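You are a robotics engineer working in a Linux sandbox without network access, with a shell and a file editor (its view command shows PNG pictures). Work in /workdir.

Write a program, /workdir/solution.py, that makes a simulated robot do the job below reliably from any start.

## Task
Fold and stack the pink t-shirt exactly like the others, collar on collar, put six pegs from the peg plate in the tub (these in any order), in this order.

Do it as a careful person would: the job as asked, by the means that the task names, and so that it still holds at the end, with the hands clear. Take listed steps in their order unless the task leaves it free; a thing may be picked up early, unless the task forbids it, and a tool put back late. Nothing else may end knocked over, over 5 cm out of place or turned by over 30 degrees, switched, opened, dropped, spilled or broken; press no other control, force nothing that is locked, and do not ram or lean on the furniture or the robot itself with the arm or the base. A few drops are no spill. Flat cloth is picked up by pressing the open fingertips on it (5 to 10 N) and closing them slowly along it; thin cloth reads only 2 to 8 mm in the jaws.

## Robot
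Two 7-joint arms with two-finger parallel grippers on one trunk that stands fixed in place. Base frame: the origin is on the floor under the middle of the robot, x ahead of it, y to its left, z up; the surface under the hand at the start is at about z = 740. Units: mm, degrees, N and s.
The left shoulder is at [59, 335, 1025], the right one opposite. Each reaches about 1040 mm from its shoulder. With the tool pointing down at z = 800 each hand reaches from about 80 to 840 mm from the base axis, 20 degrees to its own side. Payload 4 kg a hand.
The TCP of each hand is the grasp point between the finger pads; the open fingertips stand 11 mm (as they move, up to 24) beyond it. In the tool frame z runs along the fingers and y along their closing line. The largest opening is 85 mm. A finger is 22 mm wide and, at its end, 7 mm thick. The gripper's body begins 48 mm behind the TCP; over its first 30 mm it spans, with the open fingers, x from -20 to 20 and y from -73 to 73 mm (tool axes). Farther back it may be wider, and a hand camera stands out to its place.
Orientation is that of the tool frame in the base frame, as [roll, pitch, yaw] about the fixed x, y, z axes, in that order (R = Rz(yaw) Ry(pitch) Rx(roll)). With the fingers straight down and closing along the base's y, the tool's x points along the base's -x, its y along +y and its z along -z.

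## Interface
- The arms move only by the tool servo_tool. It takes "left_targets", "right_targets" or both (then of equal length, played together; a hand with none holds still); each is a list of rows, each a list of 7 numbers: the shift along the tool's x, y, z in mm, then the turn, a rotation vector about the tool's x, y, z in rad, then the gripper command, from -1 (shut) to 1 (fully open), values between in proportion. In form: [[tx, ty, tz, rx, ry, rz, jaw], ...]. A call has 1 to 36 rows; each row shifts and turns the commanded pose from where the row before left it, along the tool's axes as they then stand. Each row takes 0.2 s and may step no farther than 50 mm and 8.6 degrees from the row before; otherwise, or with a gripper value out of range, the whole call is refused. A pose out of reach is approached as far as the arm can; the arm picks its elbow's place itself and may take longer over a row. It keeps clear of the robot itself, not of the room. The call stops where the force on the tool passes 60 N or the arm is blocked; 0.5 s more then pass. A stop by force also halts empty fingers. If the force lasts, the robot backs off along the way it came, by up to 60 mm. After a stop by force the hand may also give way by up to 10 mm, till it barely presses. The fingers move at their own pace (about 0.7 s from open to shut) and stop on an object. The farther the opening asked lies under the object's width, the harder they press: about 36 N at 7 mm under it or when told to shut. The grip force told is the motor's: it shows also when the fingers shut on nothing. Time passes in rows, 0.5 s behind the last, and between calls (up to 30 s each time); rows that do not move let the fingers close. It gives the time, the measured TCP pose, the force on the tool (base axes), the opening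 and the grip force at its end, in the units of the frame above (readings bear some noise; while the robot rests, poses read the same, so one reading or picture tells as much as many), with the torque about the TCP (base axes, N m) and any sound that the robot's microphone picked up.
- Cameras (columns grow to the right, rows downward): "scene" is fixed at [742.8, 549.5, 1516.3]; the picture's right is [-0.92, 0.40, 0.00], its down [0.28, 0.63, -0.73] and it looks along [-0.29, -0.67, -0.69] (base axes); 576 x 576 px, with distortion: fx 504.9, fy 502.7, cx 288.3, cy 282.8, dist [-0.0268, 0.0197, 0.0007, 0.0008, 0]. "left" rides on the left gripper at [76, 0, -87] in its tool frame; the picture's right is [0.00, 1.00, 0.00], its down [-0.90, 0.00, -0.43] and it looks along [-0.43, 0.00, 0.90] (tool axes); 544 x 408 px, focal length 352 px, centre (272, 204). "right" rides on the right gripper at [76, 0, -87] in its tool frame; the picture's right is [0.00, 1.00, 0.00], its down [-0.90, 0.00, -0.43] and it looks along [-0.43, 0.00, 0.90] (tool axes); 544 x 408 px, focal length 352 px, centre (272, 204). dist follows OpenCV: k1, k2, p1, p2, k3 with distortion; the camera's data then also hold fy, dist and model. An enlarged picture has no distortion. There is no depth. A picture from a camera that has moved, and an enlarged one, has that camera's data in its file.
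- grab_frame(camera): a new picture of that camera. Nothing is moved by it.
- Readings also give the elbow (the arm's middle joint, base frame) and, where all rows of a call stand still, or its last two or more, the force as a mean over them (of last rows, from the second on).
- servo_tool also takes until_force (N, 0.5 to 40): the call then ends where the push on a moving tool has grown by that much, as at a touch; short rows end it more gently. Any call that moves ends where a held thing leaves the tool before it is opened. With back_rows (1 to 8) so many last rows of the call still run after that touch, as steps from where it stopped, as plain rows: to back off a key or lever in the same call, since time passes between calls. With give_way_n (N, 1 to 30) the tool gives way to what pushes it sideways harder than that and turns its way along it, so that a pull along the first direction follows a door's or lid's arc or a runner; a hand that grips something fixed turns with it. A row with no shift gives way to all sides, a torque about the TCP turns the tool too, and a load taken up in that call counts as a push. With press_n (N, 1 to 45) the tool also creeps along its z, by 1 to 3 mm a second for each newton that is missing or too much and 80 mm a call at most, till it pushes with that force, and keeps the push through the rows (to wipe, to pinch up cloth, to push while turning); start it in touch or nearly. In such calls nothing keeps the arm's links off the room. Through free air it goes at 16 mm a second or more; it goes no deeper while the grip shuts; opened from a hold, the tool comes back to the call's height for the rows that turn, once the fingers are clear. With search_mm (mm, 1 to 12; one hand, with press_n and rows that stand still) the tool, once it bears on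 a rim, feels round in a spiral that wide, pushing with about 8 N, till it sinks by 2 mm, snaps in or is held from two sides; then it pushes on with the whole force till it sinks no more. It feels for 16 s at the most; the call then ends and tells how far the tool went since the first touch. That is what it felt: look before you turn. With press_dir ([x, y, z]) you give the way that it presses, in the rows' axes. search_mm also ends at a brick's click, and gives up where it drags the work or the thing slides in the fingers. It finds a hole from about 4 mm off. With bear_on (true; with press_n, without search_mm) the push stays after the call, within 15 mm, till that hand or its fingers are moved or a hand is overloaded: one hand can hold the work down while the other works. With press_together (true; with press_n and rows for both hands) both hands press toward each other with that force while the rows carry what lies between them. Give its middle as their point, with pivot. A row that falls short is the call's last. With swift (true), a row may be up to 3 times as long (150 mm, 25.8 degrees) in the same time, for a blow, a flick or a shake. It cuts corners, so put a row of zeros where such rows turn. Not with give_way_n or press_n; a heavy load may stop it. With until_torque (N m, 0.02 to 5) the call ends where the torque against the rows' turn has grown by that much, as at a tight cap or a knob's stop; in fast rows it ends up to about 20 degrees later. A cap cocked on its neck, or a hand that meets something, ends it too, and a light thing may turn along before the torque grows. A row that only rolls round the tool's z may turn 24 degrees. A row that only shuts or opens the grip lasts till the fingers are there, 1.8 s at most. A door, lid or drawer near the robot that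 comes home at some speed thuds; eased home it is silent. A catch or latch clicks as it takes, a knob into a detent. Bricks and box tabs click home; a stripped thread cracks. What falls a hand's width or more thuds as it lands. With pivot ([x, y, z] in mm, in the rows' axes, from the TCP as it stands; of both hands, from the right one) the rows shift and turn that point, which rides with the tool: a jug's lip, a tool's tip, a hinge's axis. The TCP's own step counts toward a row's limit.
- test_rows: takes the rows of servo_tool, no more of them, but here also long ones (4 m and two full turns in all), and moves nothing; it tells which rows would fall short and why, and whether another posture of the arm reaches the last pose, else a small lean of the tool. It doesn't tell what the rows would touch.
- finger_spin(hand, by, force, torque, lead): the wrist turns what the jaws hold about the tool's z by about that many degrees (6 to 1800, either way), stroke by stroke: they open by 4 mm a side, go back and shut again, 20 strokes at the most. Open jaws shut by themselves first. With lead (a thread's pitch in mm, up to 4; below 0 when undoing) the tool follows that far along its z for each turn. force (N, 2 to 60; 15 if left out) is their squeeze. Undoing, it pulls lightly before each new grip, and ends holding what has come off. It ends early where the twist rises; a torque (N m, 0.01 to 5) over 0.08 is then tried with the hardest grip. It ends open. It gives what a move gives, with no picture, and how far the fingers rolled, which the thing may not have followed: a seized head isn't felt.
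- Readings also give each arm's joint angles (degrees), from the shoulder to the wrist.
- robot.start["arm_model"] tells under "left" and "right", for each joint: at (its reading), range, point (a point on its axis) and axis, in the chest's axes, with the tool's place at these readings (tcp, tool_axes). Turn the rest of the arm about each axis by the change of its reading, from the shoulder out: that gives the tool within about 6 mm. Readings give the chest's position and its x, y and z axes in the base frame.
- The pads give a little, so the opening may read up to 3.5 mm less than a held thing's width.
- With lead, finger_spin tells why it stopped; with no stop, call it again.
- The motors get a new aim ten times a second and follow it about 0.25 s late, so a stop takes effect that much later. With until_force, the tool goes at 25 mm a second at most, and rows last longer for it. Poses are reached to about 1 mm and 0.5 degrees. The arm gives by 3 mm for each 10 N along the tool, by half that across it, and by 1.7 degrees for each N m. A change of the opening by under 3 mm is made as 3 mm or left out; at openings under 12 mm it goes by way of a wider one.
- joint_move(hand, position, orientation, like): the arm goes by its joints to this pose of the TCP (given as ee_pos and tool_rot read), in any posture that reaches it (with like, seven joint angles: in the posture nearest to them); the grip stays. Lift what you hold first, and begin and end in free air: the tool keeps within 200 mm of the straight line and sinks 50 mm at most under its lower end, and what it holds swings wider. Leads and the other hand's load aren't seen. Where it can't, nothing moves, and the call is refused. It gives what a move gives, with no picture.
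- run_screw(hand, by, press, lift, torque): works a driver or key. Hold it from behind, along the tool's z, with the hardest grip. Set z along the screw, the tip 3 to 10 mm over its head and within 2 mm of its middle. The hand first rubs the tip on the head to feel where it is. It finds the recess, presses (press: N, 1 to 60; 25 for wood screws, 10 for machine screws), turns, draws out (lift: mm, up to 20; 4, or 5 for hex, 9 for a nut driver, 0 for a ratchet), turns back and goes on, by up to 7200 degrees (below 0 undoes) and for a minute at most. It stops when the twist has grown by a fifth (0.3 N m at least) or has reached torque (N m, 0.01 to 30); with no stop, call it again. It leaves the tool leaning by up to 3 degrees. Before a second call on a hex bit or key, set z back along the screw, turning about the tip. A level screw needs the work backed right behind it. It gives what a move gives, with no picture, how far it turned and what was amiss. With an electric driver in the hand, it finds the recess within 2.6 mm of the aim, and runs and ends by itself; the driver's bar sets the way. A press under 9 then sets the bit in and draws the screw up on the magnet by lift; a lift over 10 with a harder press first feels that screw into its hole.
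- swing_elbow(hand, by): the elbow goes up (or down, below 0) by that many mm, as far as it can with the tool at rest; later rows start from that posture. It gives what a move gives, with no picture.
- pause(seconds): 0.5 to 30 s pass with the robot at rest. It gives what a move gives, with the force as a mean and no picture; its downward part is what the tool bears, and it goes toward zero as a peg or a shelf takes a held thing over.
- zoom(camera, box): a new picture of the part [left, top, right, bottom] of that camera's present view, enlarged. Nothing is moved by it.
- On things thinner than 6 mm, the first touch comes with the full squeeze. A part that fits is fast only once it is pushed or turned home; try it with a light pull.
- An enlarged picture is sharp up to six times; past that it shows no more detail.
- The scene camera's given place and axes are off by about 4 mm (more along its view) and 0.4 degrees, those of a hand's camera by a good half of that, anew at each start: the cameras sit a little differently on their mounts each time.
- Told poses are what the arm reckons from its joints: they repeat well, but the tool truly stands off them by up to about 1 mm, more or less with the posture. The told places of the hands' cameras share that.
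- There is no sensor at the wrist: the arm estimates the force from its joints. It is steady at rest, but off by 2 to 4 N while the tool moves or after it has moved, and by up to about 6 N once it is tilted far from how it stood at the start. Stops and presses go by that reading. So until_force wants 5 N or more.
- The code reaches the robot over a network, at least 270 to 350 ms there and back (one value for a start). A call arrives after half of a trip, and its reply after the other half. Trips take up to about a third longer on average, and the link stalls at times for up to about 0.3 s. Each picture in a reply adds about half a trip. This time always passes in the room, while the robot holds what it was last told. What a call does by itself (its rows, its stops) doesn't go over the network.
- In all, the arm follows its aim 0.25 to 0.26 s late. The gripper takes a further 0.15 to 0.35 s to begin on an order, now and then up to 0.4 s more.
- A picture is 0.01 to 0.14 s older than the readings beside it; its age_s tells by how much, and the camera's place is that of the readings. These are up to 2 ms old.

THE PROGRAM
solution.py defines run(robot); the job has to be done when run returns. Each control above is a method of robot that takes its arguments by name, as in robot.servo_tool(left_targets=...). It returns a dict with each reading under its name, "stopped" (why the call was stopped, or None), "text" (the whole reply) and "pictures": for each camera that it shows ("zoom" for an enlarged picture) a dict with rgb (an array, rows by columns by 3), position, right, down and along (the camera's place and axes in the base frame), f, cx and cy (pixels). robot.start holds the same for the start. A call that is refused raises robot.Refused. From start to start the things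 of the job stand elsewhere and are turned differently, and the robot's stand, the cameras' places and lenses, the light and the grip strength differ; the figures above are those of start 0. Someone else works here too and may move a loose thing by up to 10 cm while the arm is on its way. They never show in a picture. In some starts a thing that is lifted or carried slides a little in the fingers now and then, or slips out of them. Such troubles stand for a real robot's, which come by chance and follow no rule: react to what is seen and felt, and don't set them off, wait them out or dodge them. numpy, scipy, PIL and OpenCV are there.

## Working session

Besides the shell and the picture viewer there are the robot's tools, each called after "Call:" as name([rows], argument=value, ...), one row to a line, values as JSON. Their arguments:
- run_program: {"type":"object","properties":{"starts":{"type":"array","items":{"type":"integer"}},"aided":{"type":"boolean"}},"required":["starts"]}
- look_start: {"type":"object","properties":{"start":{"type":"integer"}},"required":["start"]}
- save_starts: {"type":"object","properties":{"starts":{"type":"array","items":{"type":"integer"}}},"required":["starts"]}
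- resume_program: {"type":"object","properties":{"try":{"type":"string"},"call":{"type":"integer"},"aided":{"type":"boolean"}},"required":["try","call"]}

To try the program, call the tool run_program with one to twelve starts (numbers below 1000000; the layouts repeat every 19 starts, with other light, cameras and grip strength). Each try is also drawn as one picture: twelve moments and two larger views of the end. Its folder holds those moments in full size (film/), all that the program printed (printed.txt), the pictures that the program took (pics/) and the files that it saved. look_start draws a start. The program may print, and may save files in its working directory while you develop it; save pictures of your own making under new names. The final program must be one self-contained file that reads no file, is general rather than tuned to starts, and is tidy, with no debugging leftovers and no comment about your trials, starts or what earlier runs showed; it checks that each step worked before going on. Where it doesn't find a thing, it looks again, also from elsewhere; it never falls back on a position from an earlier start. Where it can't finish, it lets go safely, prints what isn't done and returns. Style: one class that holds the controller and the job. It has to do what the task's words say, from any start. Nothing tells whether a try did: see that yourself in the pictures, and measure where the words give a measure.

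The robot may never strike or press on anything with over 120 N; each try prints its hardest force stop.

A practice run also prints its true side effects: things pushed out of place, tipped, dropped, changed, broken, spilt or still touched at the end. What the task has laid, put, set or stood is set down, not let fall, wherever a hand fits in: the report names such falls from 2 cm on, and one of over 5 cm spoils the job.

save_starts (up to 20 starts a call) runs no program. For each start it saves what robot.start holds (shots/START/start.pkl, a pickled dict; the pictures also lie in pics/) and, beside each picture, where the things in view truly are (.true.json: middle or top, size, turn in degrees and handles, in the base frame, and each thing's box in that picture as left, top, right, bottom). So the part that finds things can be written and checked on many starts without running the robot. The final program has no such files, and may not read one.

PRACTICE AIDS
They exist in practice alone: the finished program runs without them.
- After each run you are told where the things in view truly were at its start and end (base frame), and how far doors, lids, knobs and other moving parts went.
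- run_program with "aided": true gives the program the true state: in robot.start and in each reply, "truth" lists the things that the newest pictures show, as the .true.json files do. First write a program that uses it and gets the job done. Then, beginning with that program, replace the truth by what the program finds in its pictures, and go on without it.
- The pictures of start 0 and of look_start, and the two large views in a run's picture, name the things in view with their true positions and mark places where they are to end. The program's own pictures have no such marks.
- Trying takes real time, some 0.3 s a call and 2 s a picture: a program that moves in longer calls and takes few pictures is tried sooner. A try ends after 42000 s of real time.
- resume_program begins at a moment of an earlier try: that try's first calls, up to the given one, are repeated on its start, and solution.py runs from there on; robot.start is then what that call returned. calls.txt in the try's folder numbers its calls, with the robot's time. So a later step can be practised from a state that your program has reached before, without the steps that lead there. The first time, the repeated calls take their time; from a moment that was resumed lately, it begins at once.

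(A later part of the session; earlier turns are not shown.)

```bash
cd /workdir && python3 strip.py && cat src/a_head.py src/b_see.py
```

```text
"""Folds the pink t-shirt, stacks it on the pile of folded shirts, then puts the six pegs in the tub.

The shirt is drawn out of its heap, spread by its sleeves, turned over by its hem so that it lies
flat on its front, folded in from both sides, folded in half, and laid on the pile collar up.
For that last step the pile's tray is slid within reach of both hands, and afterwards put back.
Lengths are in mm and angles in degrees, in the robot's base frame.
"""
import re
from contextlib import suppress
from itertools import chain, product

import cv2
import numpy as np
from scipy import ndimage
from scipy.optimize import least_squares
from scipy.spatial import cKDTree
from scipy.spatial.transform import Rotation

# The robot.
HANDS = ("left", "right")
SIDE = {"left": 1, "right": -1}
SHOULDER = {"left": np.array([59.0, 335.0, 1025.0]), "right": np.array([59.0, -335.0, 1025.0])}
UPPER_ARM, FOREARM, WRIST_TO_TCP, TCP_TO_TIP = 421.0, 314.0, 310.0, 24.2
# The bulk of a hand as balls (x, y, z, radius) in the tool frame.
HAND_BALLS = np.array([(80, 0, -90, 28), (0, 0, -80, 42), (0, 0, -180, 50), (0, 0, -310, 60),
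                       (0, 42, -45, 24), (0, -42, -45, 24)])
PINCH_REACH = 970.0  # how far from its shoulder a hand can pinch cloth on the table
EMPTY = 1.2  # shut jaws that read less than this hold nothing

# Heights and sizes of the things. Their places are taken from pictures.
TABLE = 740.0
HEAP_TOP = TABLE + 111
PILE_TOP, PILE_WIDTH, PILE_LENGTH = TABLE + 46, 189.0, 229.0
TRAY_HALF = np.array([112.5, 135.0])
TUB_FLOOR, TUB_RIM, TUB_RADIUS = TABLE + 4, TABLE + 75, 58.0
PEGS, PEG_FOOT, PEG_HEIGHT = 6, TABLE + 4, 16.0
PEG_GRIP, PEG_HELD = 11.0, 13.5  # the opening asked for a peg, and the least that is read with one in the jaws

# Half the outline of the flat shirt: u across from its middle, v down from the collar.
HALF_SHIRT = np.array([(0, 13), (51, 0), (62, 13), (135, 44), (247, 114), (198, 195), (162, 185), (162, 437), (0, 437)], float)
SHIRT_LENGTH, SHIRT_WIDTH, SLEEVE_REACH = 437.0, 324.0, 240.0

# The folds.
CREASE = 88.0  # how far from the shirt's middle its sides are folded in
SLEEVE_PULL = 22.0  # how far a sleeve is drawn toward the collar, which keeps the side seam taut
HEM_STOP = 88.0  # how far short of the collar's edge the hands lay the hem
HEM_DRIFT = 4.0  # how far the laid hem settles toward the side that was folded last
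COLLAR_DRIFT = 3.0  # how far to that side the collar comes down on the pile
FOLD_GAIN = 13.0  # how far the fold moves on over the pile as the hands let go of it
EDGE_LIMIT, TAB_LIMIT = 25.0, 15.0  # how far a neat shirt may be off the pile's edges, and anything stick out of it

# Directions in which the left and the right hand seek corners of the outline: out to their own side, and toward the robot.
NEAR_CORNERS, SIDE_TIPS, SLEEVE_TIPS, FAR_CORNERS = ([way, way] for way in ((1, 0.55), (1, 0.2), (1, -0.2), (0.6, -1)))
CROSSED_CORNERS = [[(0.2, -1), (1, 0.55)], [(1, 0.55), (0.2, -1)]]

# Ways of two hands that lay hanging cloth: v, height, and how far the fingers lean toward the cloth.
SLEEVE_LAY = [(110, 420, 30), (45, 385, 45), (85, 305, 45), (240, 135, 25), (385, 40, 0), (415, 14, 0)]
SHORT_LAY = SLEEVE_LAY[:4] + [(320, 40, 0), (345, 14, 0)]  # keeps a bunched shirt well back from the table's edge
HEM_LAY = [(-15, 470, 30), (-15, 428, 45), (15, 408, 45), (28, 355, 45), (196, 156, 25), (378, 36, 0), (416, 8, 0)]
STACK_LAY = [(250, 190, 0), (195, 172, 0), (100, 105, 17), (40, 52, 31), (0, 14, 35)]

# The grid on which the table is mapped.
MAP_ORIGIN, MAP_CELL, MAP_SHAPE = np.array([60.0, -1500.0]), 4.0, (290, 750)


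class Mishap(Exception):
    """A step did not come out as it should."""


class Miss(Mishap):
    """A grip failed before anything was moved, so the step can simply be tried again."""


class Undone(Mishap):
    """The folding has gone wrong, so the shirt has to be spread again."""


# ---------------------------------------------------------------- plane geometry

def unit(degrees):
    return np.stack([np.cos(np.radians(degrees)), np.sin(np.radians(degrees))], -1)


def bearing(vector):
    return float(np.degrees(np.arctan2(vector[1], vector[0])))


def wrap(degrees, period=360.0):
    return (degrees + period / 2) % period - period / 2


def norm(vectors):
    return np.linalg.norm(vectors, axis=-1)


def place(frame, points):
    """A frame is (x, y, bearing of v); its points are (u, v), with u a quarter turn clockwise from v."""
    points = np.asarray(points, float)
    return frame[..., :2] + points[..., :1] * unit(frame[..., 2] - 90) + points[..., 1:] * unit(frame[..., 2])


def local(frame, points):
    """The inverse of `place`."""
    return (np.asarray(points, float) - frame[:2]) @ unit(frame[2] - np.array([90, 0])).T


def heading(frame, way):
    return bearing(place(frame, way) - frame[:2])


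def resample(ring, step):
    ring = np.vstack([ring, ring[:1]])
    way = np.r_[0, np.cumsum(norm(np.diff(ring, axis=0)))]
    at = np.arange(0, way[-1], step)
    return np.c_[np.interp(at, way, ring[:, 0]), np.interp(at, way, ring[:, 1])]


def area(ring):
    return cv2.contourArea(ring.astype(np.float32))


def middle(ring):
    moments = cv2.moments(ring.astype(np.float32))
    return np.array([moments["m10"], moments["m01"]]) / moments["m00"]


def box(ring):
    """The smallest rectangle round a ring: middle, width, length and bearing of the length."""
    centre, (a, b), angle = cv2.minAreaRect(ring.astype(np.float32))
    return np.array(centre), min(a, b), max(a, b), angle if a > b else angle + 90


def corner(ring, way, among=slice(None)):
    """The ring's farthest point along `way`, and the unit vector from there into the ring."""
    tip = ring[among][np.argmax(ring[among] @ way)]
    inward = ring[norm(ring - tip) < 35].mean(0) - tip
    return tip, inward / max(norm(inward), 1e-6)


def register(model, ring, frame):
    """Moves the frame till its model points lie on the ring. Also gives each point's distance from it."""
    tree = cKDTree(ring)
    for scale in (15.0, 3.0):
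        fit = least_squares(lambda d: tree.query(place(frame + d - 100, model))[0], np.full(3, 100.0),
                            loss="cauchy", f_scale=scale, diff_step=0.004, x_scale=[1, 1, 0.3], max_nfev=25)
        frame = frame + fit.x - 100
    return frame, tree.query(place(frame, model))[0]


SHIRT = resample(np.vstack([HALF_SHIRT, HALF_SHIRT[::-1] * [-1, 1]]), 8.0)
COLLAR = SHIRT[(np.abs(SHIRT[:, 0]) < 72) & (SHIRT[:, 1] < 40)]
TRAY = resample(np.array([(-1, -1), (1, -1), (1, 1), (-1, 1)]) * TRAY_HALF, 6.0)


def fit_shirt(ring):
    """The frame of a flat shirt with this outline, and the misfit of each point of its model."""
    tree = cKDTree(ring)
    frames = [np.r_[middle(ring) - middle(SHIRT)[1] * unit(turn), turn] for turn in range(0, 360, 10)]
    frames.sort(key=lambda frame: np.minimum(tree.query(place(frame, SHIRT))[0], 40).mean())
    return min((register(SHIRT, ring, frame) for frame in frames[:2]), key=lambda fit: np.minimum(fit[1], 40).mean())


def fit_collar(ring, frame):
    """The middle of the collar on an outline, sought near the origin of a shirt's frame."""
    return place(register(COLLAR, ring, frame)[0], (0, 10))


def tab(outline):
    """How far anything sticks out from the two sides of a folded shirt's outline (u, v)."""
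    levels = np.arange(outline[:, 1].min() + 25, outline[:, 1].max() - 35, 4)
    sides = np.array([[(side * outline[np.abs(outline[:, 1] - v) < 3, 0]).max() for v in levels] for side in (1, -1)])
    sides = np.pad(sides, ((0, 0), (14, 14)), mode="edge")
    return (sides - ndimage.grey_opening(sides, (1, 23))).max()


# ---------------------------------------------------------------- pictures

def ground(picture, pixels, z):
    """Where the rays through these pixels (column, row) meet the level z."""
    flat = (np.asarray(pixels, float) + 0.5 - [picture["cx"], picture["cy"]]) / picture["f"]
    rays = flat[:, :1] * picture["right"] + flat[:, 1:] * picture["down"] + picture["along"]
    eye = np.asarray(picture["position"], float)
    return eye[:2] + rays[:, :2] * ((z - eye[2]) / np.minimum(rays[:, 2], -0.05))[:, None]


def sample(picture, layer, points, z):
    """The values of a per-pixel layer at a grid of places (x, y) on the level z; 0 outside the picture."""
    rays = np.dstack([points, np.full(points.shape[:2], z)]) - picture["position"]
    scale = picture["f"] / np.maximum(rays @ picture["along"], 1e-3)
    columns = np.clip(rays @ picture["right"] * scale + picture["cx"] - 0.5, -9, 9999).astype(np.float32)
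    rows = np.clip(rays @ picture["down"] * scale + picture["cy"] - 0.5, -9, 9999).astype(np.float32)
    return cv2.remap(layer.astype(np.float32), columns, rows, cv2.INTER_LINEAR)


def colours(picture):
    """Masks of the colours that matter, with the camera's cast judged from the blue table."""
    rgb = cv2.GaussianBlur(picture["rgb"].astype(np.float32), (0, 0), 0.7)
    red, green, blue = np.moveaxis(np.log(rgb + 4), -1, 0)
    warm, purple = red - blue, red + blue - 2 * green
    if (warm < -0.25).mean() > 0.05:
        purple = purple - np.clip(np.median(purple[warm < -0.25]), -0.12, 0.06)
    lit = rgb.max(-1) > 45
    pale = np.clip((np.log(259) - green) / 0.42, 0.12, 1)  # in glare the red is cut off, and pink looks that much paler
    masks = {
        "table": (warm < -0.15) & (np.abs(purple) < 0.085),
        "pink": (purple > 0.28 * pale) & (red - green < 0.95) & (red - green > 0.16 * pale) & (blue - green > -0.12),
        "cyan": (warm < -0.06) & (purple < -0.075) & lit,
        "brown": (warm > 0.3) & (purple < 0.28),
        "yellow": (warm > 0.2) & (purple < -0.05 - 0.3 * warm) & lit,
        "white": (warm > -0.13) & (warm < 0.45) & (np.abs(purple) < 0.13) & (rgb.max(-1) > 70),
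    }
    return {name: mask if name == "yellow" else ndimage.binary_opening(mask) for name, mask in masks.items()}


def outlines(picture, mask, z):
    """The blobs of a mask as (outline on the level z, whether it is wholly in the picture), largest first."""
    found = []
    for pixels in cv2.findContours(mask.astype(np.uint8), cv2.RETR_EXTERNAL, cv2.CHAIN_APPROX_NONE)[0]:
        if cv2.contourArea(pixels) >= 40:
            pixels = pixels[:, 0]
            whole = pixels.min() > 2 and (pixels.max(0) < np.array(mask.shape[::-1]) - 3).all()
            smooth = ndimage.gaussian_filter1d(pixels.astype(float), 1.2, axis=0, mode="wrap")
            found.append((resample(ground(picture, smooth, z), 1.0), bool(whole)))
    return sorted(found, key=lambda blob: -area(blob[0]))


def find_pink(picture, z):
    """The pink shirt's outline on the level z, or None."""
    blobs = outlines(picture, colours(picture)["pink"], z)
    return blobs[0][0] if blobs and area(blobs[0][0]) > 6000 else None


def shows_front(picture, frame):
    """Whether the dark seam of the low front neckline runs across a flat shirt."""
    u, v = np.meshgrid(np.arange(-40, 41, 2.0), np.arange(35, 90.0))
    shade = np.log(picture["rgb"][..., 1] + 4.0)
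    arcs = [sample(picture, shade, place(frame, np.dstack([u + shift, v - 0.0135 * u ** 2])), TABLE + 6) for shift in range(-10, 11, 5)]
    valleys = ndimage.gaussian_filter(np.array(arcs), (0, 4, 2), order=(0, 2, 0), mode="nearest")
    return np.percentile(valleys[:, 17:42], 25, axis=2).max() > 0.001


def find_pile(picture):
    """The frame of the top shirt (its middle, with v toward the collar), and whether all of it is in view."""
    cyan = colours(picture)["cyan"]
    for ring, whole in outlines(picture, cyan, PILE_TOP - 5):
        centre, _, length, along = box(ring)
        if area(ring) < 9000 or length > 1.25 * PILE_LENGTH:
            continue
        grid = np.stack(np.meshgrid(np.arange(-60, 61, 2.0), np.arange(25, 96, 2.0)), -1)
        shade = cv2.GaussianBlur(np.log(picture["rgb"][..., 1] + 4.0), (0, 0), 1.0)
        creases = []
        for end in (grid, -grid):
            points = place(np.r_[centre, along], end)
            inside = ndimage.binary_erosion(sample(picture, cyan, points, PILE_TOP) > 0.5, iterations=6, border_value=1)
            lines = np.abs(ndimage.gaussian_laplace(sample(picture, shade, points, PILE_TOP), 2.0))
            creases.append((lines * inside).sum() / (inside.sum() + 1))
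        frame = np.r_[centre, wrap(along + (180 if creases[1] > creases[0] else 0))]
        return frame, whole and area(ring) > 0.75 * PILE_WIDTH * PILE_LENGTH
    return None, False


def find_tray(picture, guess):
    """The frame of the tray under a shirt, turned by less than a quarter from `guess`. Its collar end shows best."""
    masks = colours(picture)
    laden = ndimage.binary_closing(masks["brown"] | masks["cyan"] | masks["yellow"] | masks["pink"], iterations=2)
    for ring, _ in outlines(picture, laden, TABLE + 10):
        if cv2.pointPolygonTest(ring.astype(np.float32), tuple(guess[:2]), False) > 0:
            fits = [register(TRAY, ring, guess + (0, 0, turn)) for turn in range(-80, 81, 20)]
            frame = min(fits, key=lambda fit: np.minimum(fit[1], 20).mean())[0]
            frame[2] = guess[2] + wrap(frame[2] - guess[2], 180)
            frame, misfit = register(TRAY[TRAY[:, 1] > 0], ring, frame)
            if np.median(misfit) < 3:
                return frame
    return None


def find_tub(picture):
    """The middle of the tub's rim: a circle that is white just inside and not just outside."""
    steps = np.arange(-600, 601, 2.0)
    grid = np.stack(np.meshgrid(steps, steps, indexing="ij"), -1) + np.asarray(picture["position"][:2])
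    white = sample(picture, colours(picture)["white"], grid, TUB_RIM)
    radii = 2 * np.hypot(*np.mgrid[-36:37, -36:37]) - TUB_RADIUS
    inner, outer = (radii > -7) & (radii < 0), (radii > 1) & (radii < 8)
    score = cv2.filter2D(white, -1, (inner / inner.sum() - outer / outer.sum()).astype(np.float32))
    best = np.unravel_index(np.argmax(score), score.shape)
    if score[best] < 0.53:
        return None
    return grid[(score > 0.9 * score[best]) & (norm(grid - grid[best]) < 12)].mean(0)


def find_pegs(picture):
    """Yellow things of a peg's size that stand out from what is round them, each as a frame with v along it."""
    _, green, blue = np.moveaxis(picture["rgb"] + 4.0, -1, 0)
    level, pegs = PEG_FOOT + 0.6 * PEG_HEIGHT, []
    for ring, whole in outlines(picture, colours(picture)["yellow"], level):
        hull = resample(cv2.convexHull(ring.astype(np.float32))[:, 0].astype(float), 1.0)
        if not whole or len(hull) < 130:
            continue
        moments = cv2.moments(hull.astype(np.float32))
        frame = np.r_[middle(hull), bearing((moments["mu20"] - moments["mu02"], 2 * moments["mu11"])) / 2]
        shape = local(frame, hull)
        width, length = np.ptp(shape, axis=0)
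        inside, around = (sample(picture, green - blue / 2, place(frame, shape * scale)[None], level)
                          for scale in (0.6, (1 + 10 / width, 1.2)))
        vivid = np.percentile(sample(picture, green / blue, ring[None], level), 75) > 1.5
        if 62 < length < 92 and 11 < width < 38 and vivid and np.percentile(around, 60) < 0.66 * np.percentile(inside, 75):
            pegs.append(np.r_[place(frame, (0, shape[:, 1].min() + length / 2)), frame[2]])
    return pegs
```

```bash
cd /workdir && cat src/c_arm.py
```

```text
# ---------------------------------------------------------------- poses
# A pose is (x, y, z of the TCP, azimuth of the tool's x, lean x, lean y, opening). The lean tells by how
# many degrees, and to which side, the fingers point away from straight down.

def tool_axes(poses):
    c, s = np.cos(np.radians(poses[..., 3])), np.sin(np.radians(poses[..., 3]))
    zero = np.zeros_like(c)
    upright = np.stack([c, s, zero, s, -c, zero, zero, zero, zero - 1], -1).reshape(*c.shape, 3, 3)
    return Rotation.from_rotvec(np.stack([poses[..., 5], -poses[..., 4], zero], -1), degrees=True).as_matrix() @ upright


def poses_at(points, az, leans, opening, offsets):
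    """The poses that put the tool's points `offsets` at `points`, one for each lean."""
    poses = np.zeros((len(leans), 7))
    poses[:, 3], poses[:, 4:6], poses[:, 6] = az, leans, opening
    poses[:, :3] = points - (tool_axes(poses) @ np.asarray(offsets, float)[..., None])[..., 0]
    return poses


def strain(hand, poses):
    """How far (mm or degrees) poses lie outside the arm's comfortable range; 0 inside."""
    fingers = tool_axes(poses)[..., 2]
    arm = poses[..., :3] - WRIST_TO_TCP * fingers - SHOULDER[hand]
    span = np.clip(norm(arm), 266, 712)[..., None]
    line = arm / norm(arm)[..., None]
    up = [0, 0, 1] - line[..., 2:] * line
    along = (span ** 2 + FOREARM ** 2 - UPPER_ARM ** 2) / (2 * span)
    forearm = (along * line - np.sqrt(FOREARM ** 2 - along ** 2) * up / (norm(up)[..., None] + 1e-9)) / FOREARM
    bend = np.degrees(np.arccos(np.clip((forearm * fingers).sum(-1), -1, 1)))
    return np.abs(norm(arm) - span[..., 0]) + np.maximum(bend - 106, 0) + np.maximum(110 - arm[..., 0], 0)


def carried(poses, points):
    """Where points of the tool frame are, for each pose."""
    return poses[:, None, :3] + np.einsum("nij,kj->nki", tool_axes(poses), np.asarray(points, float))


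def gaps(left, right):
    """The room between the two hands, for each pair of poses."""
    centres, radii = HAND_BALLS[:, :3], HAND_BALLS[:, 3]
    apart = norm(carried(left, centres)[:, None, :, None] - carried(right, centres)[None, :, None])
    return (apart - radii - radii[:, None]).min((2, 3))


def outward(hand, point):
    """The bearing from a hand's shoulder to a point."""
    return bearing(np.asarray(point[:2]) - SHOULDER[hand][:2])


def finger_length(opening):
    """How far the fingertips stand beyond the TCP."""
    return TCP_TO_TIP - 57.15 * (1 - np.sqrt(1 - (opening / 114.3 - 0.103) ** 2))


def hand_bulk(opening):
    """Points of the tool frame on the outside of the fingers, the gripper's body and the camera."""
    knuckles, body = opening / 2 + 30, opening / 8 + 63
    sections = ((11, opening / 2 + 8, finger_length(opening)), (14, knuckles, -22), (17, (knuckles + body) / 2, -35),
                (20, body, -48), (20, body, -64))
    gripper = [(x * deep, y * wide, z) for x in (-1, 1) for y in np.linspace(-1, 1, 5) for deep, wide, z in sections]
    return gripper + [(x, y, -80) for x in (-38, 60, 100) for y in (-30, 0, 30)]


def shifted(pose, by=(0, 0, 0), opening=None):
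    return np.r_[pose[:3] + by, pose[3:6], pose[6] if opening is None else opening]


def servo_rows(path):
    """The rows for servo_tool that lead from each pose of a path to the next."""
    rows = []
    for a, b in zip(path, path[1:]):
        axes = tool_axes(a)
        turn = Rotation.from_matrix(axes.T @ tool_axes(b)).as_rotvec()
        rows.append(np.r_[axes.T @ (b[:3] - a[:3]), turn, np.clip(b[6] / 42.5 - 1, -1, 1)].tolist())
    return rows


def clearance(free):
    """For each cell of a map, how far it lies inside the free part (below 0: outside)."""
    return MAP_CELL * (ndimage.distance_transform_edt(free) - ndimage.distance_transform_edt(~free))


LEANS = np.stack(np.meshgrid(np.arange(-100, 101, 4.0), np.arange(-100, 101, 4.0)), -1).reshape(-1, 2)


class Job:
    """Controls the two arms and does the job."""

    def __init__(self, robot):
        self.robot = robot
        self.now = robot.start
        self.aim = {}  # the pose that each hand was last told to take
        for hand in HANDS:
            roll = self.now[hand + "_joint angles"][6]
            self.aim[hand] = self.measured(hand, outward(hand, self.now[hand + "_ee_pos"]) - SIDE[hand] * roll)
        self.margin = 20  # how far a hand that pinches cloth keeps from tall things
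        self.cells = MAP_ORIGIN + MAP_CELL * np.stack(np.mgrid[:MAP_SHAPE[0], :MAP_SHAPE[1]], -1)
        self.bare = np.zeros(MAP_SHAPE, bool)
        self.low = np.zeros(MAP_SHAPE, bool)
        self.views = []
        # From the map: the table's cells, front edge and right end, and the room at each cell for cloth, fingertips and hands.
        self.table = self.front = self.wall = self.room = self.tip_room = self.hand_room = None
        # Frames: where the flat shirt should lie, where it does lie, the pile, and its tray.
        self.plan = self.frame = self.pile = self.tray = None
        self.ring = None  # the pink shirt's outline as last seen
        self.tub = np.full(2, np.inf)  # the middle of the tub's rim as last seen
        self.folder = None  # the hand that folds the sides
        self.setbacks = 0  # how many steps in a row broke off while the shirt was being spread

    @staticmethod
    def retry(step, look):
        """Does a step; after a miss, looks and tries again."""
        for _ in range(2):
            try:
                return step()
            except Miss:
                look()
        return step()

    # ------------------------------------------------------------ moving

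    def measured(self, hand, near_az):
        """The pose that the hand reads, its azimuth within half a turn of `near_az`."""
        axes = Rotation.from_euler("xyz", self.now[hand + "_tool_rot"], degrees=True).as_matrix()
        fingers = axes[:, 2]
        lean = unit(bearing(fingers)) * bearing((-fingers[2], norm(fingers[:2])))
        upright = Rotation.from_rotvec([-lean[1], lean[0], 0.0], degrees=True).as_matrix() @ axes
        az = near_az + wrap(bearing(upright[:, 0]) - near_az)
        return np.r_[self.now[hand + "_ee_pos"], az, lean, self.now[hand + "_opening"]]

    def tip(self, hand):
        return self.aim[hand][:3] + TCP_TO_TIP * tool_axes(self.aim[hand])[:, 2]

    def pose(self, hand, point, az=None, opening=None, lean=(0, 0), offset=(0, 0, TCP_TO_TIP), shun=()):
        """The pose with the fingertips at a point, as near to the wished lean as the arm allows.

        `shun` holds the bearings toward which the lean had better not give way."""
        az = self.aim[hand][3] if az is None else az
        opening = self.aim[hand][6] if opening is None else opening
        options = poses_at(point, az, LEANS + lean, opening, offset)
        cost = 20 * strain(hand, options) + norm(LEANS) + 1e3 * (norm(LEANS + lean) > 105)
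        cost += sum(3 * np.maximum(LEANS @ unit(way), 0) for way in shun)
        return options[np.argmin(cost)]

    def raised(self, hand, pose, height):
        """A pose that much higher, leaning more if the arm needs it."""
        return self.pose(hand, pose[:3] + (0, 0, height), pose[3], pose[6], pose[4:6], (0, 0, 0))

    def best_hand(self, *points):
        """The hand that reaches all the points with the least lean."""
        def effort(hand):
            return max(norm(self.pose(hand, point)[4:6]) + 0.01 * norm(point - SHOULDER[hand]) for point in map(np.array, points))
        return min(HANDS, key=effort)

    def move(self, routes, step=48.0, resumes=8, **options):
        """Takes the hands through their waypoints together; a waypoint is a pose or (pose, step).

        Returns False if the touch asked for in the options ended the move."""
        routes = {hand: route if isinstance(route, list) else [route] for hand, route in routes.items()}
        paths = {hand: [self.aim[hand]] for hand in routes}
        for k in range(max(map(len, routes.values()))):
            goals, count = {}, 1
            for hand, route in routes.items():
                goal = route[min(k, len(route) - 1)]
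                goals[hand], pace = goal if isinstance(goal, tuple) else (goal, step)
                change = goals[hand] - paths[hand][-1]
                turn = abs(change[3]) + norm(change[4:6])
                count = max(count, norm(change[:3]) / pace, turn / 8)
            for hand, goal in goals.items():
                part = np.linspace(paths[hand][-1], goal, int(np.ceil(count - 1e-6)) + 1)[1:]
                part[:, 6] = goal[6]
                paths[hand].extend(part)
        count = len(paths[next(iter(paths))]) - 1
        for first in range(0, count, 36):
            parts = {hand: np.array(path[first:first + 37]) for hand, path in paths.items()}
            rows = {hand + "_targets": servo_rows(part) for hand, part in parts.items()}
            self.now = self.robot.servo_tool(**rows, **options)
            stopped = self.now["stopped"] or ""
            cut = re.search(r"row (\d+)", stopped + "".join(str(text) for key, text in self.now.items() if "out of reach" in key))
            done = min(first + (int(cut[1]) if cut else 36), count)
            for hand, path in paths.items():
                self.aim[hand] = path[done].copy()
                if stopped or cut:
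                    self.aim[hand][:6] = self.measured(hand, path[done][3])[:6]
            if not (stopped or cut):
                continue
            unloaded = max(norm(self.now[hand + "_contact_force"]) for hand in paths) < 8
            if stopped and "held thing" not in stopped and not (unloaded and "blocked;" in stopped):
                if "until_force" in options:
                    return False
                raise Mishap("the arm met something")
            if not resumes or not stopped and any(norm(self.aim[hand][:3] - path[done][:3]) > 30 for hand, path in paths.items()):
                raise Mishap("a place was out of reach")
            return self.move({hand: path[done + (not stopped):] for hand, path in paths.items()}, step, resumes - 1, **options)
        return True

    def swing(self, hand, pose):
        """Goes to a pose by the joints, into the posture with the elbow up and the wrist unwound."""
        axes = tool_axes(pose)
        out = outward(hand, pose[:3] - WRIST_TO_TCP * axes[:, 2])
        like = [-SIDE[hand] * out, 15, 0, 80, 0, 80, float(np.clip(-SIDE[hand] * (pose[3] - out), -170, 170))]
        try:
            self.now = self.robot.joint_move(hand=hand, position=pose[:3].tolist(), like=like,
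                                             orientation=Rotation.from_matrix(axes).as_euler("xyz", degrees=True).tolist())
            self.aim[hand][:6] = self.measured(hand, pose[3])[:6] if self.now["stopped"] else pose[:6]
        except self.robot.Refused:
            self.move({hand: pose})

    def straighten(self, hand):
        """Over many moves the elbow sinks to one side and the wrist may flip over, which uses up the joints' range."""
        joints, pose = self.now[hand + "_joint angles"], self.aim[hand].copy()
        if abs(joints[4]) > 90:  # a flipped wrist rolls back without a wide swing only while it is nearly straight
            ahead = np.r_[600, SHOULDER[hand][1], 1150, 0, 50, 0, pose[6]]
            with suppress(Mishap):
                self.move({hand: ahead}, resumes=0)
            self.swing(hand, ahead)
        if max(abs(joints[2]), abs(joints[4])) > 35:
            self.swing(hand, pose)

    def parked(self, hand, clear_of):
        """A pose high up on the hand's own side, well away from a place."""
        y = SIDE[hand] * max(260, SIDE[hand] * clear_of[1] + 500)
        return self.pose(hand, (440, y, 1130), 0, 85, (20, 0))

    def alone(self, hand, pose, place_of_work):
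        """Takes one empty hand to a pose and the other out of its way."""
        other = HANDS[hand == "left"]
        goals = {hand: pose, other: self.parked(other, place_of_work)}
        with suppress(Mishap):
            self.move({each: self.raised(each, aim, np.clip(920 - aim[2], 0, 200)) for each, aim in self.aim.items()}, resumes=0)
        try:
            self.move(goals)
        except Mishap:
            for each in (other, hand):
                self.swing(each, goals[each])
                self.aim[each][6] = goals[each][6]
        for each in HANDS:
            self.straighten(each)

    # ------------------------------------------------------------ looking

    def picture(self, hand):
        return self.robot.grab_frame(camera=hand)["pictures"][hand]

    def view(self, hand, point, distance, opening=85):
        """Looks down on a point, which comes to lie a little above the open fingers in the picture."""
        sight = np.array([76.0, 0.0, -87.0]) + distance * np.array([-0.35, 0.0, 0.937])
        self.alone(hand, self.pose(hand, point, 0, opening, (25, 0), sight), point)
        return self.picture(hand)

    def mind_tub(self, picture):
        """The tub's shaded wall has the table's colour, so the map alone would let a hand come too near it."""
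        seen = find_tub(picture)
        if seen is not None:
            self.tub = seen

    def chart(self, picture):
        """Enters in the map where a picture shows bare table, and where nothing but flat wooden things."""
        masks = colours(picture)
        self.views.append(picture)
        self.mind_tub(picture)
        self.bare |= sample(picture, masks["table"], self.cells, TABLE) > 0.5
        self.low |= sample(picture, masks["table"] | masks["brown"], self.cells, TABLE) > 0.5
        labels, _ = ndimage.label(ndimage.binary_opening(self.bare, iterations=2))
        if not labels.any():
            raise Mishap("the table was not found")
        self.table = labels == 1 + np.argmax(np.bincount(labels.ravel())[1:])
        widths = self.table.sum(1)
        edge = np.argmax(widths > 0.3 * widths.max())
        self.table[:edge] = False  # bluish patches of the floor may hang on to the table's front edge
        self.front, self.wall = self.cells[edge, 0, 0], self.cells[self.table][:, 1].min()
        before = self.cells[..., 0] < self.front + 22
        self.room = clearance(self.table)
        self.tip_room = clearance(self.table | before)
        self.hand_room = clearance(ndimage.binary_closing(self.low, iterations=2) | before)

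    @staticmethod
    def lookup(layer, points):
        cells = np.clip(np.rint((points[..., :2] - MAP_ORIGIN) / MAP_CELL).astype(int), 0, np.array(MAP_SHAPE) - 1)
        return layer[cells[..., 0], cells[..., 1]]

    def sweep(self):
        """Pictures from high up all along the table, keeping well inside the part of it seen so far."""
        for hand, way in (("right", -1), ("left", 1)):
            y = 250.0 * way
            for _ in range(4):
                self.alone(hand, self.pose(hand, (490, y, 1290), 0, 85, (37, 0)), (490, y))
                picture = self.picture(hand)
                self.chart(picture)
                yield picture
                farther = min(way * y + 300, (way * self.cells[self.table][:, 1]).max() - 280, 760)
                if farther < way * y + 80:
                    break
                y = way * farther

    def search(self, find, what, pictures=None):
        """What `find` makes of the first picture that shows the thing; if none at hand does, new ones are taken."""
        for picture in chain(pictures or self.views[::-1], self.sweep()):
            found = find(picture)
            if found is not None:
                return found
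        raise Mishap(f"{what} was not found")
```

```bash
cd /workdir && sed -n 1,330p src/d_job.py
```

```text
    # ------------------------------------------------------------ the lie of the table

    def survey(self):
        """Finds the pile and the free stretch of table where the shirt can be spread."""
        for hand, y in (("left", 400), ("right", -200)):
            self.swing(hand, self.pose(hand, (494, y, 1290), 0, 85, (37, 0)))
        for hand in HANDS:
            self.chart(self.picture(hand))
        self.see_pile()
        self.chart(self.views.pop())
        self.plan_spread()
        for opening in (0, 85):
            self.chart(self.view_patch(opening))
        self.plan_spread()

    def see_pile(self):
        guess, turned = self.pile, 0 if self.pile is None else self.pile[2]
        for _ in range(4):
            if guess is None:
                guess = self.search(lambda picture: find_pile(picture)[0], "the pile")
            point = np.r_[guess[:2], PILE_TOP]
            self.views.append(self.view(self.best_hand(point), point, 440))
            found, whole = find_pile(self.views[-1])
            if found is not None:
                found[2] = turned + wrap(found[2] - turned)
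            tray = find_tray(self.views[-1], found) if whole and norm(found[:2] - guess[:2]) < 50 else None
            if tray is not None:
                self.pile, self.tray = found, tray
                return
            if found is None:
                self.views.clear()
            guess = found
        raise Mishap("the pile was not found")

    def plan_spread(self):
        """Chooses the frame for the flat shirt: collar away, clear of other things and in reach of both hands."""
        inside = np.stack(np.meshgrid([-100, -35, 35, 100], np.arange(60, 400, 65)), -1).reshape(-1, 2)
        model = np.minimum(np.vstack([SHIRT[::2], inside]), [999, SHIRT_LENGTH - 10])
        necks = self.cells[::2, ::2][self.room[::2, ::2] > 0]
        options = []
        for turn in range(-16, 17, 4):
            spread = necks[:, None] + place(np.array([0, 0, 180 + turn]), model)
            cost = (np.maximum(25 - self.lookup(self.room, spread), 0) ** 2).mean(1) + 0.3 * abs(turn)
            cost += 0.05 * np.maximum(60 - self.lookup(self.room, spread[:, np.abs(model[:, 0]) > 150]).min(1), 0)
            for hand in HANDS:
                far = necks + place(np.array([0, 0, 180 + turn]), (SIDE[hand] * 142, 0))
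                cost += 0.25 * np.maximum(norm(far - SHOULDER[hand][:2]) - 930, 0)
            options.append((cost.min(), np.r_[necks[np.argmin(cost)], 180 + turn]))
        self.plan = min(options, key=lambda option: option[0])[1]
        self.folder = self.best_hand(*(self.spot(u, v) for u in (-150, 150) for v in (100, 400)))

    def spot(self, u, v, height=0):
        return np.r_[place(self.plan, (u, v)), TABLE + height]

    def view_patch(self, opening=85):
        return self.view(self.folder, self.spot(0, 190), 680, opening)

    def see_shirt(self):
        patch = self.view_patch()
        self.mind_tub(patch)
        self.ring = self.search(lambda picture: find_pink(picture, TABLE + 6), "the pink shirt", [patch])

    # ------------------------------------------------------------ handling cloth

    def touch_poses(self, hand, spot, inward, turn, opening, level, slack, deepest, centred):
        """The best poses whose fingertips stand on a spot and close along the bearing `inward`, and their costs.

        The spot moves inward and the closing line turns as far as reach, nearby things and a later `turn` demand.
        Leaning fingers touch with one edge: that edge comes on the spot, or their middle if `centred`."""
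        insets = [inset for inset in (0, 6, 12, 20, 30, 42) if inset <= deepest]
        offs, tilts = np.arange(-slack, slack + 1, 10), np.r_[-32:25:8, 30:55:6]
        inset, off, side, tilt = (a.ravel() for a in np.meshgrid(insets, offs, [-90, 90], tilts))
        out = outward(hand, spot)
        az = out + wrap(inward + off + side - out)
        edges = np.c_[-9 * np.clip(tilt / 16, -1, 1), 0 * az, np.full(len(az), finger_length(opening))]
        points = np.c_[spot + inset[:, None] * unit(inward) + centred * edges[:, :1] * unit(az), np.full(len(az), level)]
        poses = poses_at(points, az, tilt[:, None] * unit(az), opening, edges)
        bulk = carried(poses, hand_bulk(opening))
        room = np.minimum(self.lookup(self.hand_room, bulk), norm(bulk[..., :2] - self.tub) - TUB_RADIUS + 7)
        scrape = (np.maximum(10 - self.lookup(self.tip_room, bulk), 0) * (bulk[..., 2] < TABLE + 25)
                  + np.maximum(self.margin - room, 0) * (bulk[..., 2] < TUB_RIM + 8)).max(1)
        twist = np.maximum(np.abs(az - out), np.abs(az + turn - out))
        cost = (10 * strain(hand, poses) + 6 * scrape + inset + 0.8 * np.abs(off) + 0.5 * np.abs(tilt) - 0.01 * tilt
                + 0.1 * twist + 10 * np.maximum(twist - 145, 0))
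        best = np.argsort(cost)[:250]
        return poses[best], cost[best]

    def pinch(self, grips, opening=40, bias=1.0, level=TABLE, slack=30, deepest=42, centred=False):
        """Pinches up cloth; a grip is (spot, bearing into the cloth, turn to follow).

        With a bias of 1 the inner finger stays where it is, so the cloth beyond it is not dragged."""
        poses, costs = zip(*(self.touch_poses(hand, *grip, opening, level, slack, deepest, centred) for hand, grip in grips.items()))
        total = costs[0] if len(grips) == 1 else costs[0][:, None] + costs[1] + 5 * np.maximum(28 - gaps(*poses), 0)
        best = np.unravel_index(np.argmin(total), total.shape)
        touch = {hand: options[index] for hand, options, index in zip(grips, poses, best)}
        self.log("touch", {hand: pose[3:6] for hand, pose in touch.items()}, total.min())
        self.move({hand: [self.raised(hand, pose, 170), shifted(pose, (0, 0, 85))] for hand, pose in touch.items()})
        above = (0, 0, 30 if level > TABLE else 22)
        if not self.move({hand: shifted(pose, above) for hand, pose in touch.items()}, until_force=20):
            self.move({hand: shifted(pose, (0, 0, 120)) for hand, pose in touch.items()})
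            self.margin += 10
            raise Miss("something stands in the hand's way")
        routes = {}
        for hand, pose in touch.items():
            _, across, fingers = tool_axes(pose).T
            across = across * np.sign(across[:2] @ unit(grips[hand][1]))
            pressed = shifted(pose, (0, 0, -3))
            routes[hand] = [(pressed, 10), pressed]
            for gap in [*np.arange(opening - 14, 0, -14), 0, 0, 0]:
                rise = fingers * (finger_length(opening) - finger_length(gap))
                routes[hand].append(shifted(pressed, rise + across * bias * (opening - max(gap, 4)) / 2, gap))
        self.move(routes)
        self.confirm_grip(grips)

    def holders(self):
        return [hand for hand in HANDS if self.aim[hand][6] < 15 and self.now[hand + "_opening"] > EMPTY]

    def confirm_grip(self, hands):
        for _ in range(3):
            if max(self.now[hand + "_opening"] for hand in hands) > 11:
                self.now = self.robot.pause(seconds=0.7)
        if min(self.now[hand + "_opening"] for hand in hands) < EMPTY:
            self.let_go({hand: np.zeros(2) for hand in hands})
            raise Miss("the fingers caught nothing")

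    def let_go(self, ways, opening=40, stroke=(6, 14)):
        """Opens the hands and draws them off, each its own way, first by a stroke (out, up) over the cloth.

        They yield as they open, so that the finger on the cloth's side pushes no pleat into it."""
        routes = {}
        for hand, way in ways.items():
            way = np.r_[way, 0]
            start = shifted(self.aim[hand], way * 0.4 * (opening - 4), opening)
            end = shifted(start, way * stroke[0] + (0, 0, stroke[1]))
            routes[hand] = [start, start, (end, 14), self.raised(hand, shifted(end, way * 6), 50)]
        with suppress(Mishap):
            self.move(routes, resumes=2)

    def release(self):
        """After a mishap: lowers whatever the hands still hold till it rests, and lets go."""
        down = {hand: self.pose(hand, np.r_[self.tip(hand)[:2], TABLE + 15], lean=self.aim[hand][4:6])
                for hand in self.holders() if self.tip(hand)[2] > TABLE + 40}
        if down:
            with suppress(Mishap):
                self.move(down, until_force=8)
        self.let_go({hand: np.zeros(2) for hand in HANDS}, opening=30)

    def arc(self, hand, target, turn, lean, rise, count=7):
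        """Waypoints that carry held cloth over to a target, as a page is turned."""
        start, aim, route = self.tip(hand), self.aim[hand], []
        for part in np.arange(1, count + 1) / count:
            way = 0.35 * (1 - np.cos(np.pi * part)) + 0.3 * part
            point = start + (target - start) * way + (0, 0, rise * norm(target - start) * np.sin(np.pi * part))
            route.append(self.pose(hand, point, aim[3] + turn * way, 0, (1 - way) * aim[4:6] + way * lean))
        return route

    def lay_with_both(self, turns, way, spans, shift=(0, 0)):
        """Lifts what both hands hold, spreads it as far as it gives, and lays it down toward the robot."""
        ahead = -unit(self.plan[2])
        azimuths = {hand: self.aim[hand][3] + turns[hand] for hand in HANDS}

        def poses(span, v, height, lean):
            points = {hand: self.spot(SIDE[hand] * span / 2 + shift[0], v + shift[1], height) for hand in HANDS}
            return {hand: self.pose(hand, points[hand], azimuths[hand], 0, lean * ahead) for hand in HANDS}

        def apart():
            return norm(self.tip("left") - self.tip("right"))

        def pull():
            return np.subtract(self.now["right_contact_force"], self.now["left_contact_force"])[:2] @ unit(self.plan[2] - 90) / 2

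        widest = spans[0]
        lifted = poses(min(apart(), widest), *way[0])
        self.move({hand: [shifted(self.aim[hand], (0, 0, 60)), lifted[hand]] for hand in HANDS})
        if not self.move(poses(widest, *way[0]), 10, until_force=8) or pull() > 3:
            widest = apart() - 2 * pull()
        self.log("spread", widest, self.now["left_contact_force"], self.now["right_contact_force"])
        holders = self.holders()
        if not holders:
            raise Mishap("the shirt slipped out of both hands")
        if len(holders) == 1:  # laid down the middle, the shirt stays in reach of both hands
            widest = 0
        stations = [poses(min(span, widest), *point) for span, point in zip(spans, way)]
        self.move({hand: [station[hand] for station in stations] for hand in holders}, 45)
        self.let_go({hand: unit(heading(self.plan, (SIDE[hand], 1))) for hand in holders})

    # ------------------------------------------------------------ spreading the shirt

    def draw_out_heap(self):
        """Takes the heap by its crown and trails it over the table, which leaves the sleeves at its tail."""
        def find_heap(picture):
            ring = find_pink(picture, TABLE + 25)
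            return None if ring is None else middle(ring)

        centre = self.search(find_heap, "the pink shirt")
        hand = self.best_hand(np.r_[centre, TABLE + 65], self.spot(0, 40, 50))
        for _ in range(3):
            seen = find_heap(self.view(hand, np.r_[centre, TABLE + 25], 450))
            if seen is None:
                raise Miss("the pink shirt is not where it was")
            centre, off = seen, norm(seen - centre)
            if off < 40:
                break
        az = 21
        crown = self.pose(hand, np.r_[centre + 14 * unit(az), HEAP_TOP - 46], az, 85, 35 * unit(az))
        approach = [shifted(crown, (-50, -15, 120)), shifted(crown, (-30, -10, 50))]
        self.move({hand: [*approach, (crown, 30), shifted(crown, opening=0)]})
        self.confirm_grip([hand])
        self.trail(hand, self.plan[2] - 270)

    def trail(self, hand, az):
        """Lifts what one hand holds, turns it, and lays it down away from the robot."""
        lifted = self.pose(hand, np.r_[self.tip(hand)[:2] - (58, 5), TABLE + 370], lean=self.aim[hand][4:6])
        self.move({hand: [shifted(self.aim[hand], (-15, 0, 60)), lifted]})
        self.confirm_grip([hand])
        reach = [norm(self.spot(0, 250) - SHOULDER[each]) for each in HANDS]
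        u = np.clip(0.1 * (reach[0] - reach[1]), -45, 45)
        self.move({hand: self.pose(hand, self.spot(u, 315, 340), az)})
        self.move({hand: [self.pose(hand, self.spot(u, v, height)) for v, height in ((315, 246), (175, 136), (35, 46))]})
        self.let_go({hand: np.zeros(2)}, opening=70)

    def turn_round(self):
        """Takes a flat shirt below its middle and trails it the other way round."""
        self.pinch({self.folder: (place(self.frame, (0, 300)), self.frame[2], 0)}, bias=0, slack=10)
        az = self.aim[self.folder][3]
        self.trail(self.folder, az - np.copysign(180, az - outward(self.folder, self.tip(self.folder))))

    def corners(self, ways):
        """For each hand, the corner in its reach that lies farthest along that hand's way."""
        found = {}
        for hand, (out, down) in zip(HANDS, ways):
            reach = norm(self.ring - SHOULDER[hand][:2])
            near = reach < max(PINCH_REACH, reach.min() + 20)
            found[hand] = corner(self.ring, unit(heading(self.plan, (SIDE[hand] * out, down))), near)
        return found

    def span(self, ways):
        """The two corners' distance, and how far the outline strays from the line between them."""
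        left, right = (tip for tip, _ in self.corners(ways).values())
        return norm(left - right), cKDTree(self.ring).query(np.linspace(left, right, 20))[0].max()

    def spread(self, ways, lay=SLEEVE_LAY):
        """Hangs the shirt from two corners. Held by its sleeves, it comes to lie with its hem at the far end."""
        grips = {hand: (tip + 16 * inward, bearing(inward), 0) for hand, (tip, inward) in self.corners(ways).items()}
        self.pinch(grips, bias=0.5, slack=70)
        short = [np.clip(norm(self.spot(SIDE[hand] * 140, 90)[:2] - SHOULDER[hand][:2]) - 865, 0, 45) for hand in HANDS]
        shift = (0.7 * (short[0] - short[1]), max(short))
        self.lay_with_both(dict.fromkeys(HANDS, 0), lay, [400, 400, 400, 400, 340, 290], shift)

    def untangle(self, attempt):
        """Spreads a shirt that lies anyhow. Each lay makes one more of its corners flop out sideways or trail behind."""
        holds, width = sorted(CROSSED_CORNERS, key=self.span, reverse=True), self.span(SIDE_TIPS)[0]
        holds.insert(0 if width > 420 or width < 260 and attempt % 2 == 0 else 2, SIDE_TIPS)
        self.log("untangle", holds[self.setbacks % len(holds)], self.span(SIDE_TIPS))
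        self.spread(holds[self.setbacks % len(holds)], SHORT_LAY)

    def turn_over_by_hem(self):
        turns = {hand: -90 * SIDE[hand] for hand in HANDS}
        self.pinch({hand: (tip + 16 * inward, heading(self.plan, (-SIDE[hand], 1)), turns[hand])
                    for hand, (tip, inward) in self.corners(FAR_CORNERS).items()}, bias=0.5)
        self.lay_with_both(turns, HEM_LAY, [SHIRT_WIDTH - 40] * len(HEM_LAY))

    def lay_anew(self, step, *arguments):
        """Does a step that lays the shirt down anew, and looks how it lies then, even if the step broke off."""
        try:
            self.retry(lambda: step(*arguments), self.see_shirt)
            self.setbacks = 0
        except Mishap:
            self.release()
            self.setbacks += 1
        self.see_shirt()

    def flatten(self):
        """Lays the shirt out again and again till it lies flat on its front, collar at the far end."""
        body, collar, allowed = np.abs(SHIRT[:, 0]) < SHIRT_WIDTH / 2 + 1, SHIRT[:, 1] < 20, 11
        for attempt in range(24):
            self.frame, misfit = fit_shirt(self.ring)
            nearer, askew = local(self.plan, self.frame[:2])[1], abs(wrap(self.frame[2] - self.plan[2]))
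            hem, bow = self.span(FAR_CORNERS)
            self.log("fit", self.frame - self.plan, misfit.mean(), misfit[body].mean(), misfit[collar].mean(), "hem", hem, bow)
            if misfit.mean() > 24 or askew > 30:
                if -52 < hem - SHIRT_WIDTH < 15 and bow < 25 and not self.setbacks:
                    self.lay_anew(self.turn_over_by_hem)
                else:
                    self.lay_anew(self.untangle, attempt)
            elif shows_front(self.picture(self.folder), self.frame):
                self.lay_anew(self.turn_round)
                self.lay_anew(self.spread, NEAR_CORNERS)
            elif max(misfit[body].mean(), misfit[collar].mean(), 0.45 * nearer, 0.55 * askew) > allowed:
                self.lay_anew(self.spread, SLEEVE_TIPS)
                allowed *= 1.3
            else:
                return
        raise Mishap("the shirt would not lie flat")

    # ------------------------------------------------------------ folding

    def track(self, still):
        """Looks again and moves the shirt's frame with the part of the outline that should be unchanged."""
        before = local(self.frame, self.ring[::6])
        self.see_shirt()
        frame, _ = register(before[still(*before.T)], self.ring, self.frame)
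        self.log("track", frame - self.frame)
        self.frame = frame

    def edge(self, side, v):
        """How far out the outline lies on one side at a level v."""
        outline = local(self.frame, self.ring)
        level = np.abs(outline[:, 1] - v) < 15
        return (side * outline[level, 0]).max() if level.any() else 0.0

    def side_corner(self, side, down, among):
        return corner(self.ring, unit(heading(self.frame, (side, down))), among(local(self.frame, self.ring)[:, 1]))

    def carry_over(self, side, target, height, turn, lean):
        """Turns the held part of one side over onto the shirt's back and lets go."""
        hand, over = self.folder, unit(heading(self.frame, (-side, 0)))
        self.move({hand: self.arc(hand, np.r_[place(self.frame, target), TABLE + height], turn, -lean * over, 0.36)}, 35)
        self.let_go({hand: over}, 28)
        self.track(lambda u, v: side * u < 55)
        self.log("edges", [self.edge(side, v) for v in (60, 130, 200, 300, 400)])

    def fold_hem_corner(self, side, crease):
        tip, inward = self.side_corner(side, 0.7, lambda v: v > 300)
        self.pinch({self.folder: (tip + 16 * inward, bearing(inward), -70 * side)})
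        u, v = local(self.frame, self.tip(self.folder)[:2])
        self.log("hem tip", local(self.frame, tip), bearing(inward), "held", u, v)
        self.carry_over(side, (side * (2 * crease - 4) - u, v - 5), 16, -70 * side, 35)
        if self.edge(side, 420) > crease + 40:
            raise Miss("a corner of the hem did not stay folded")
```

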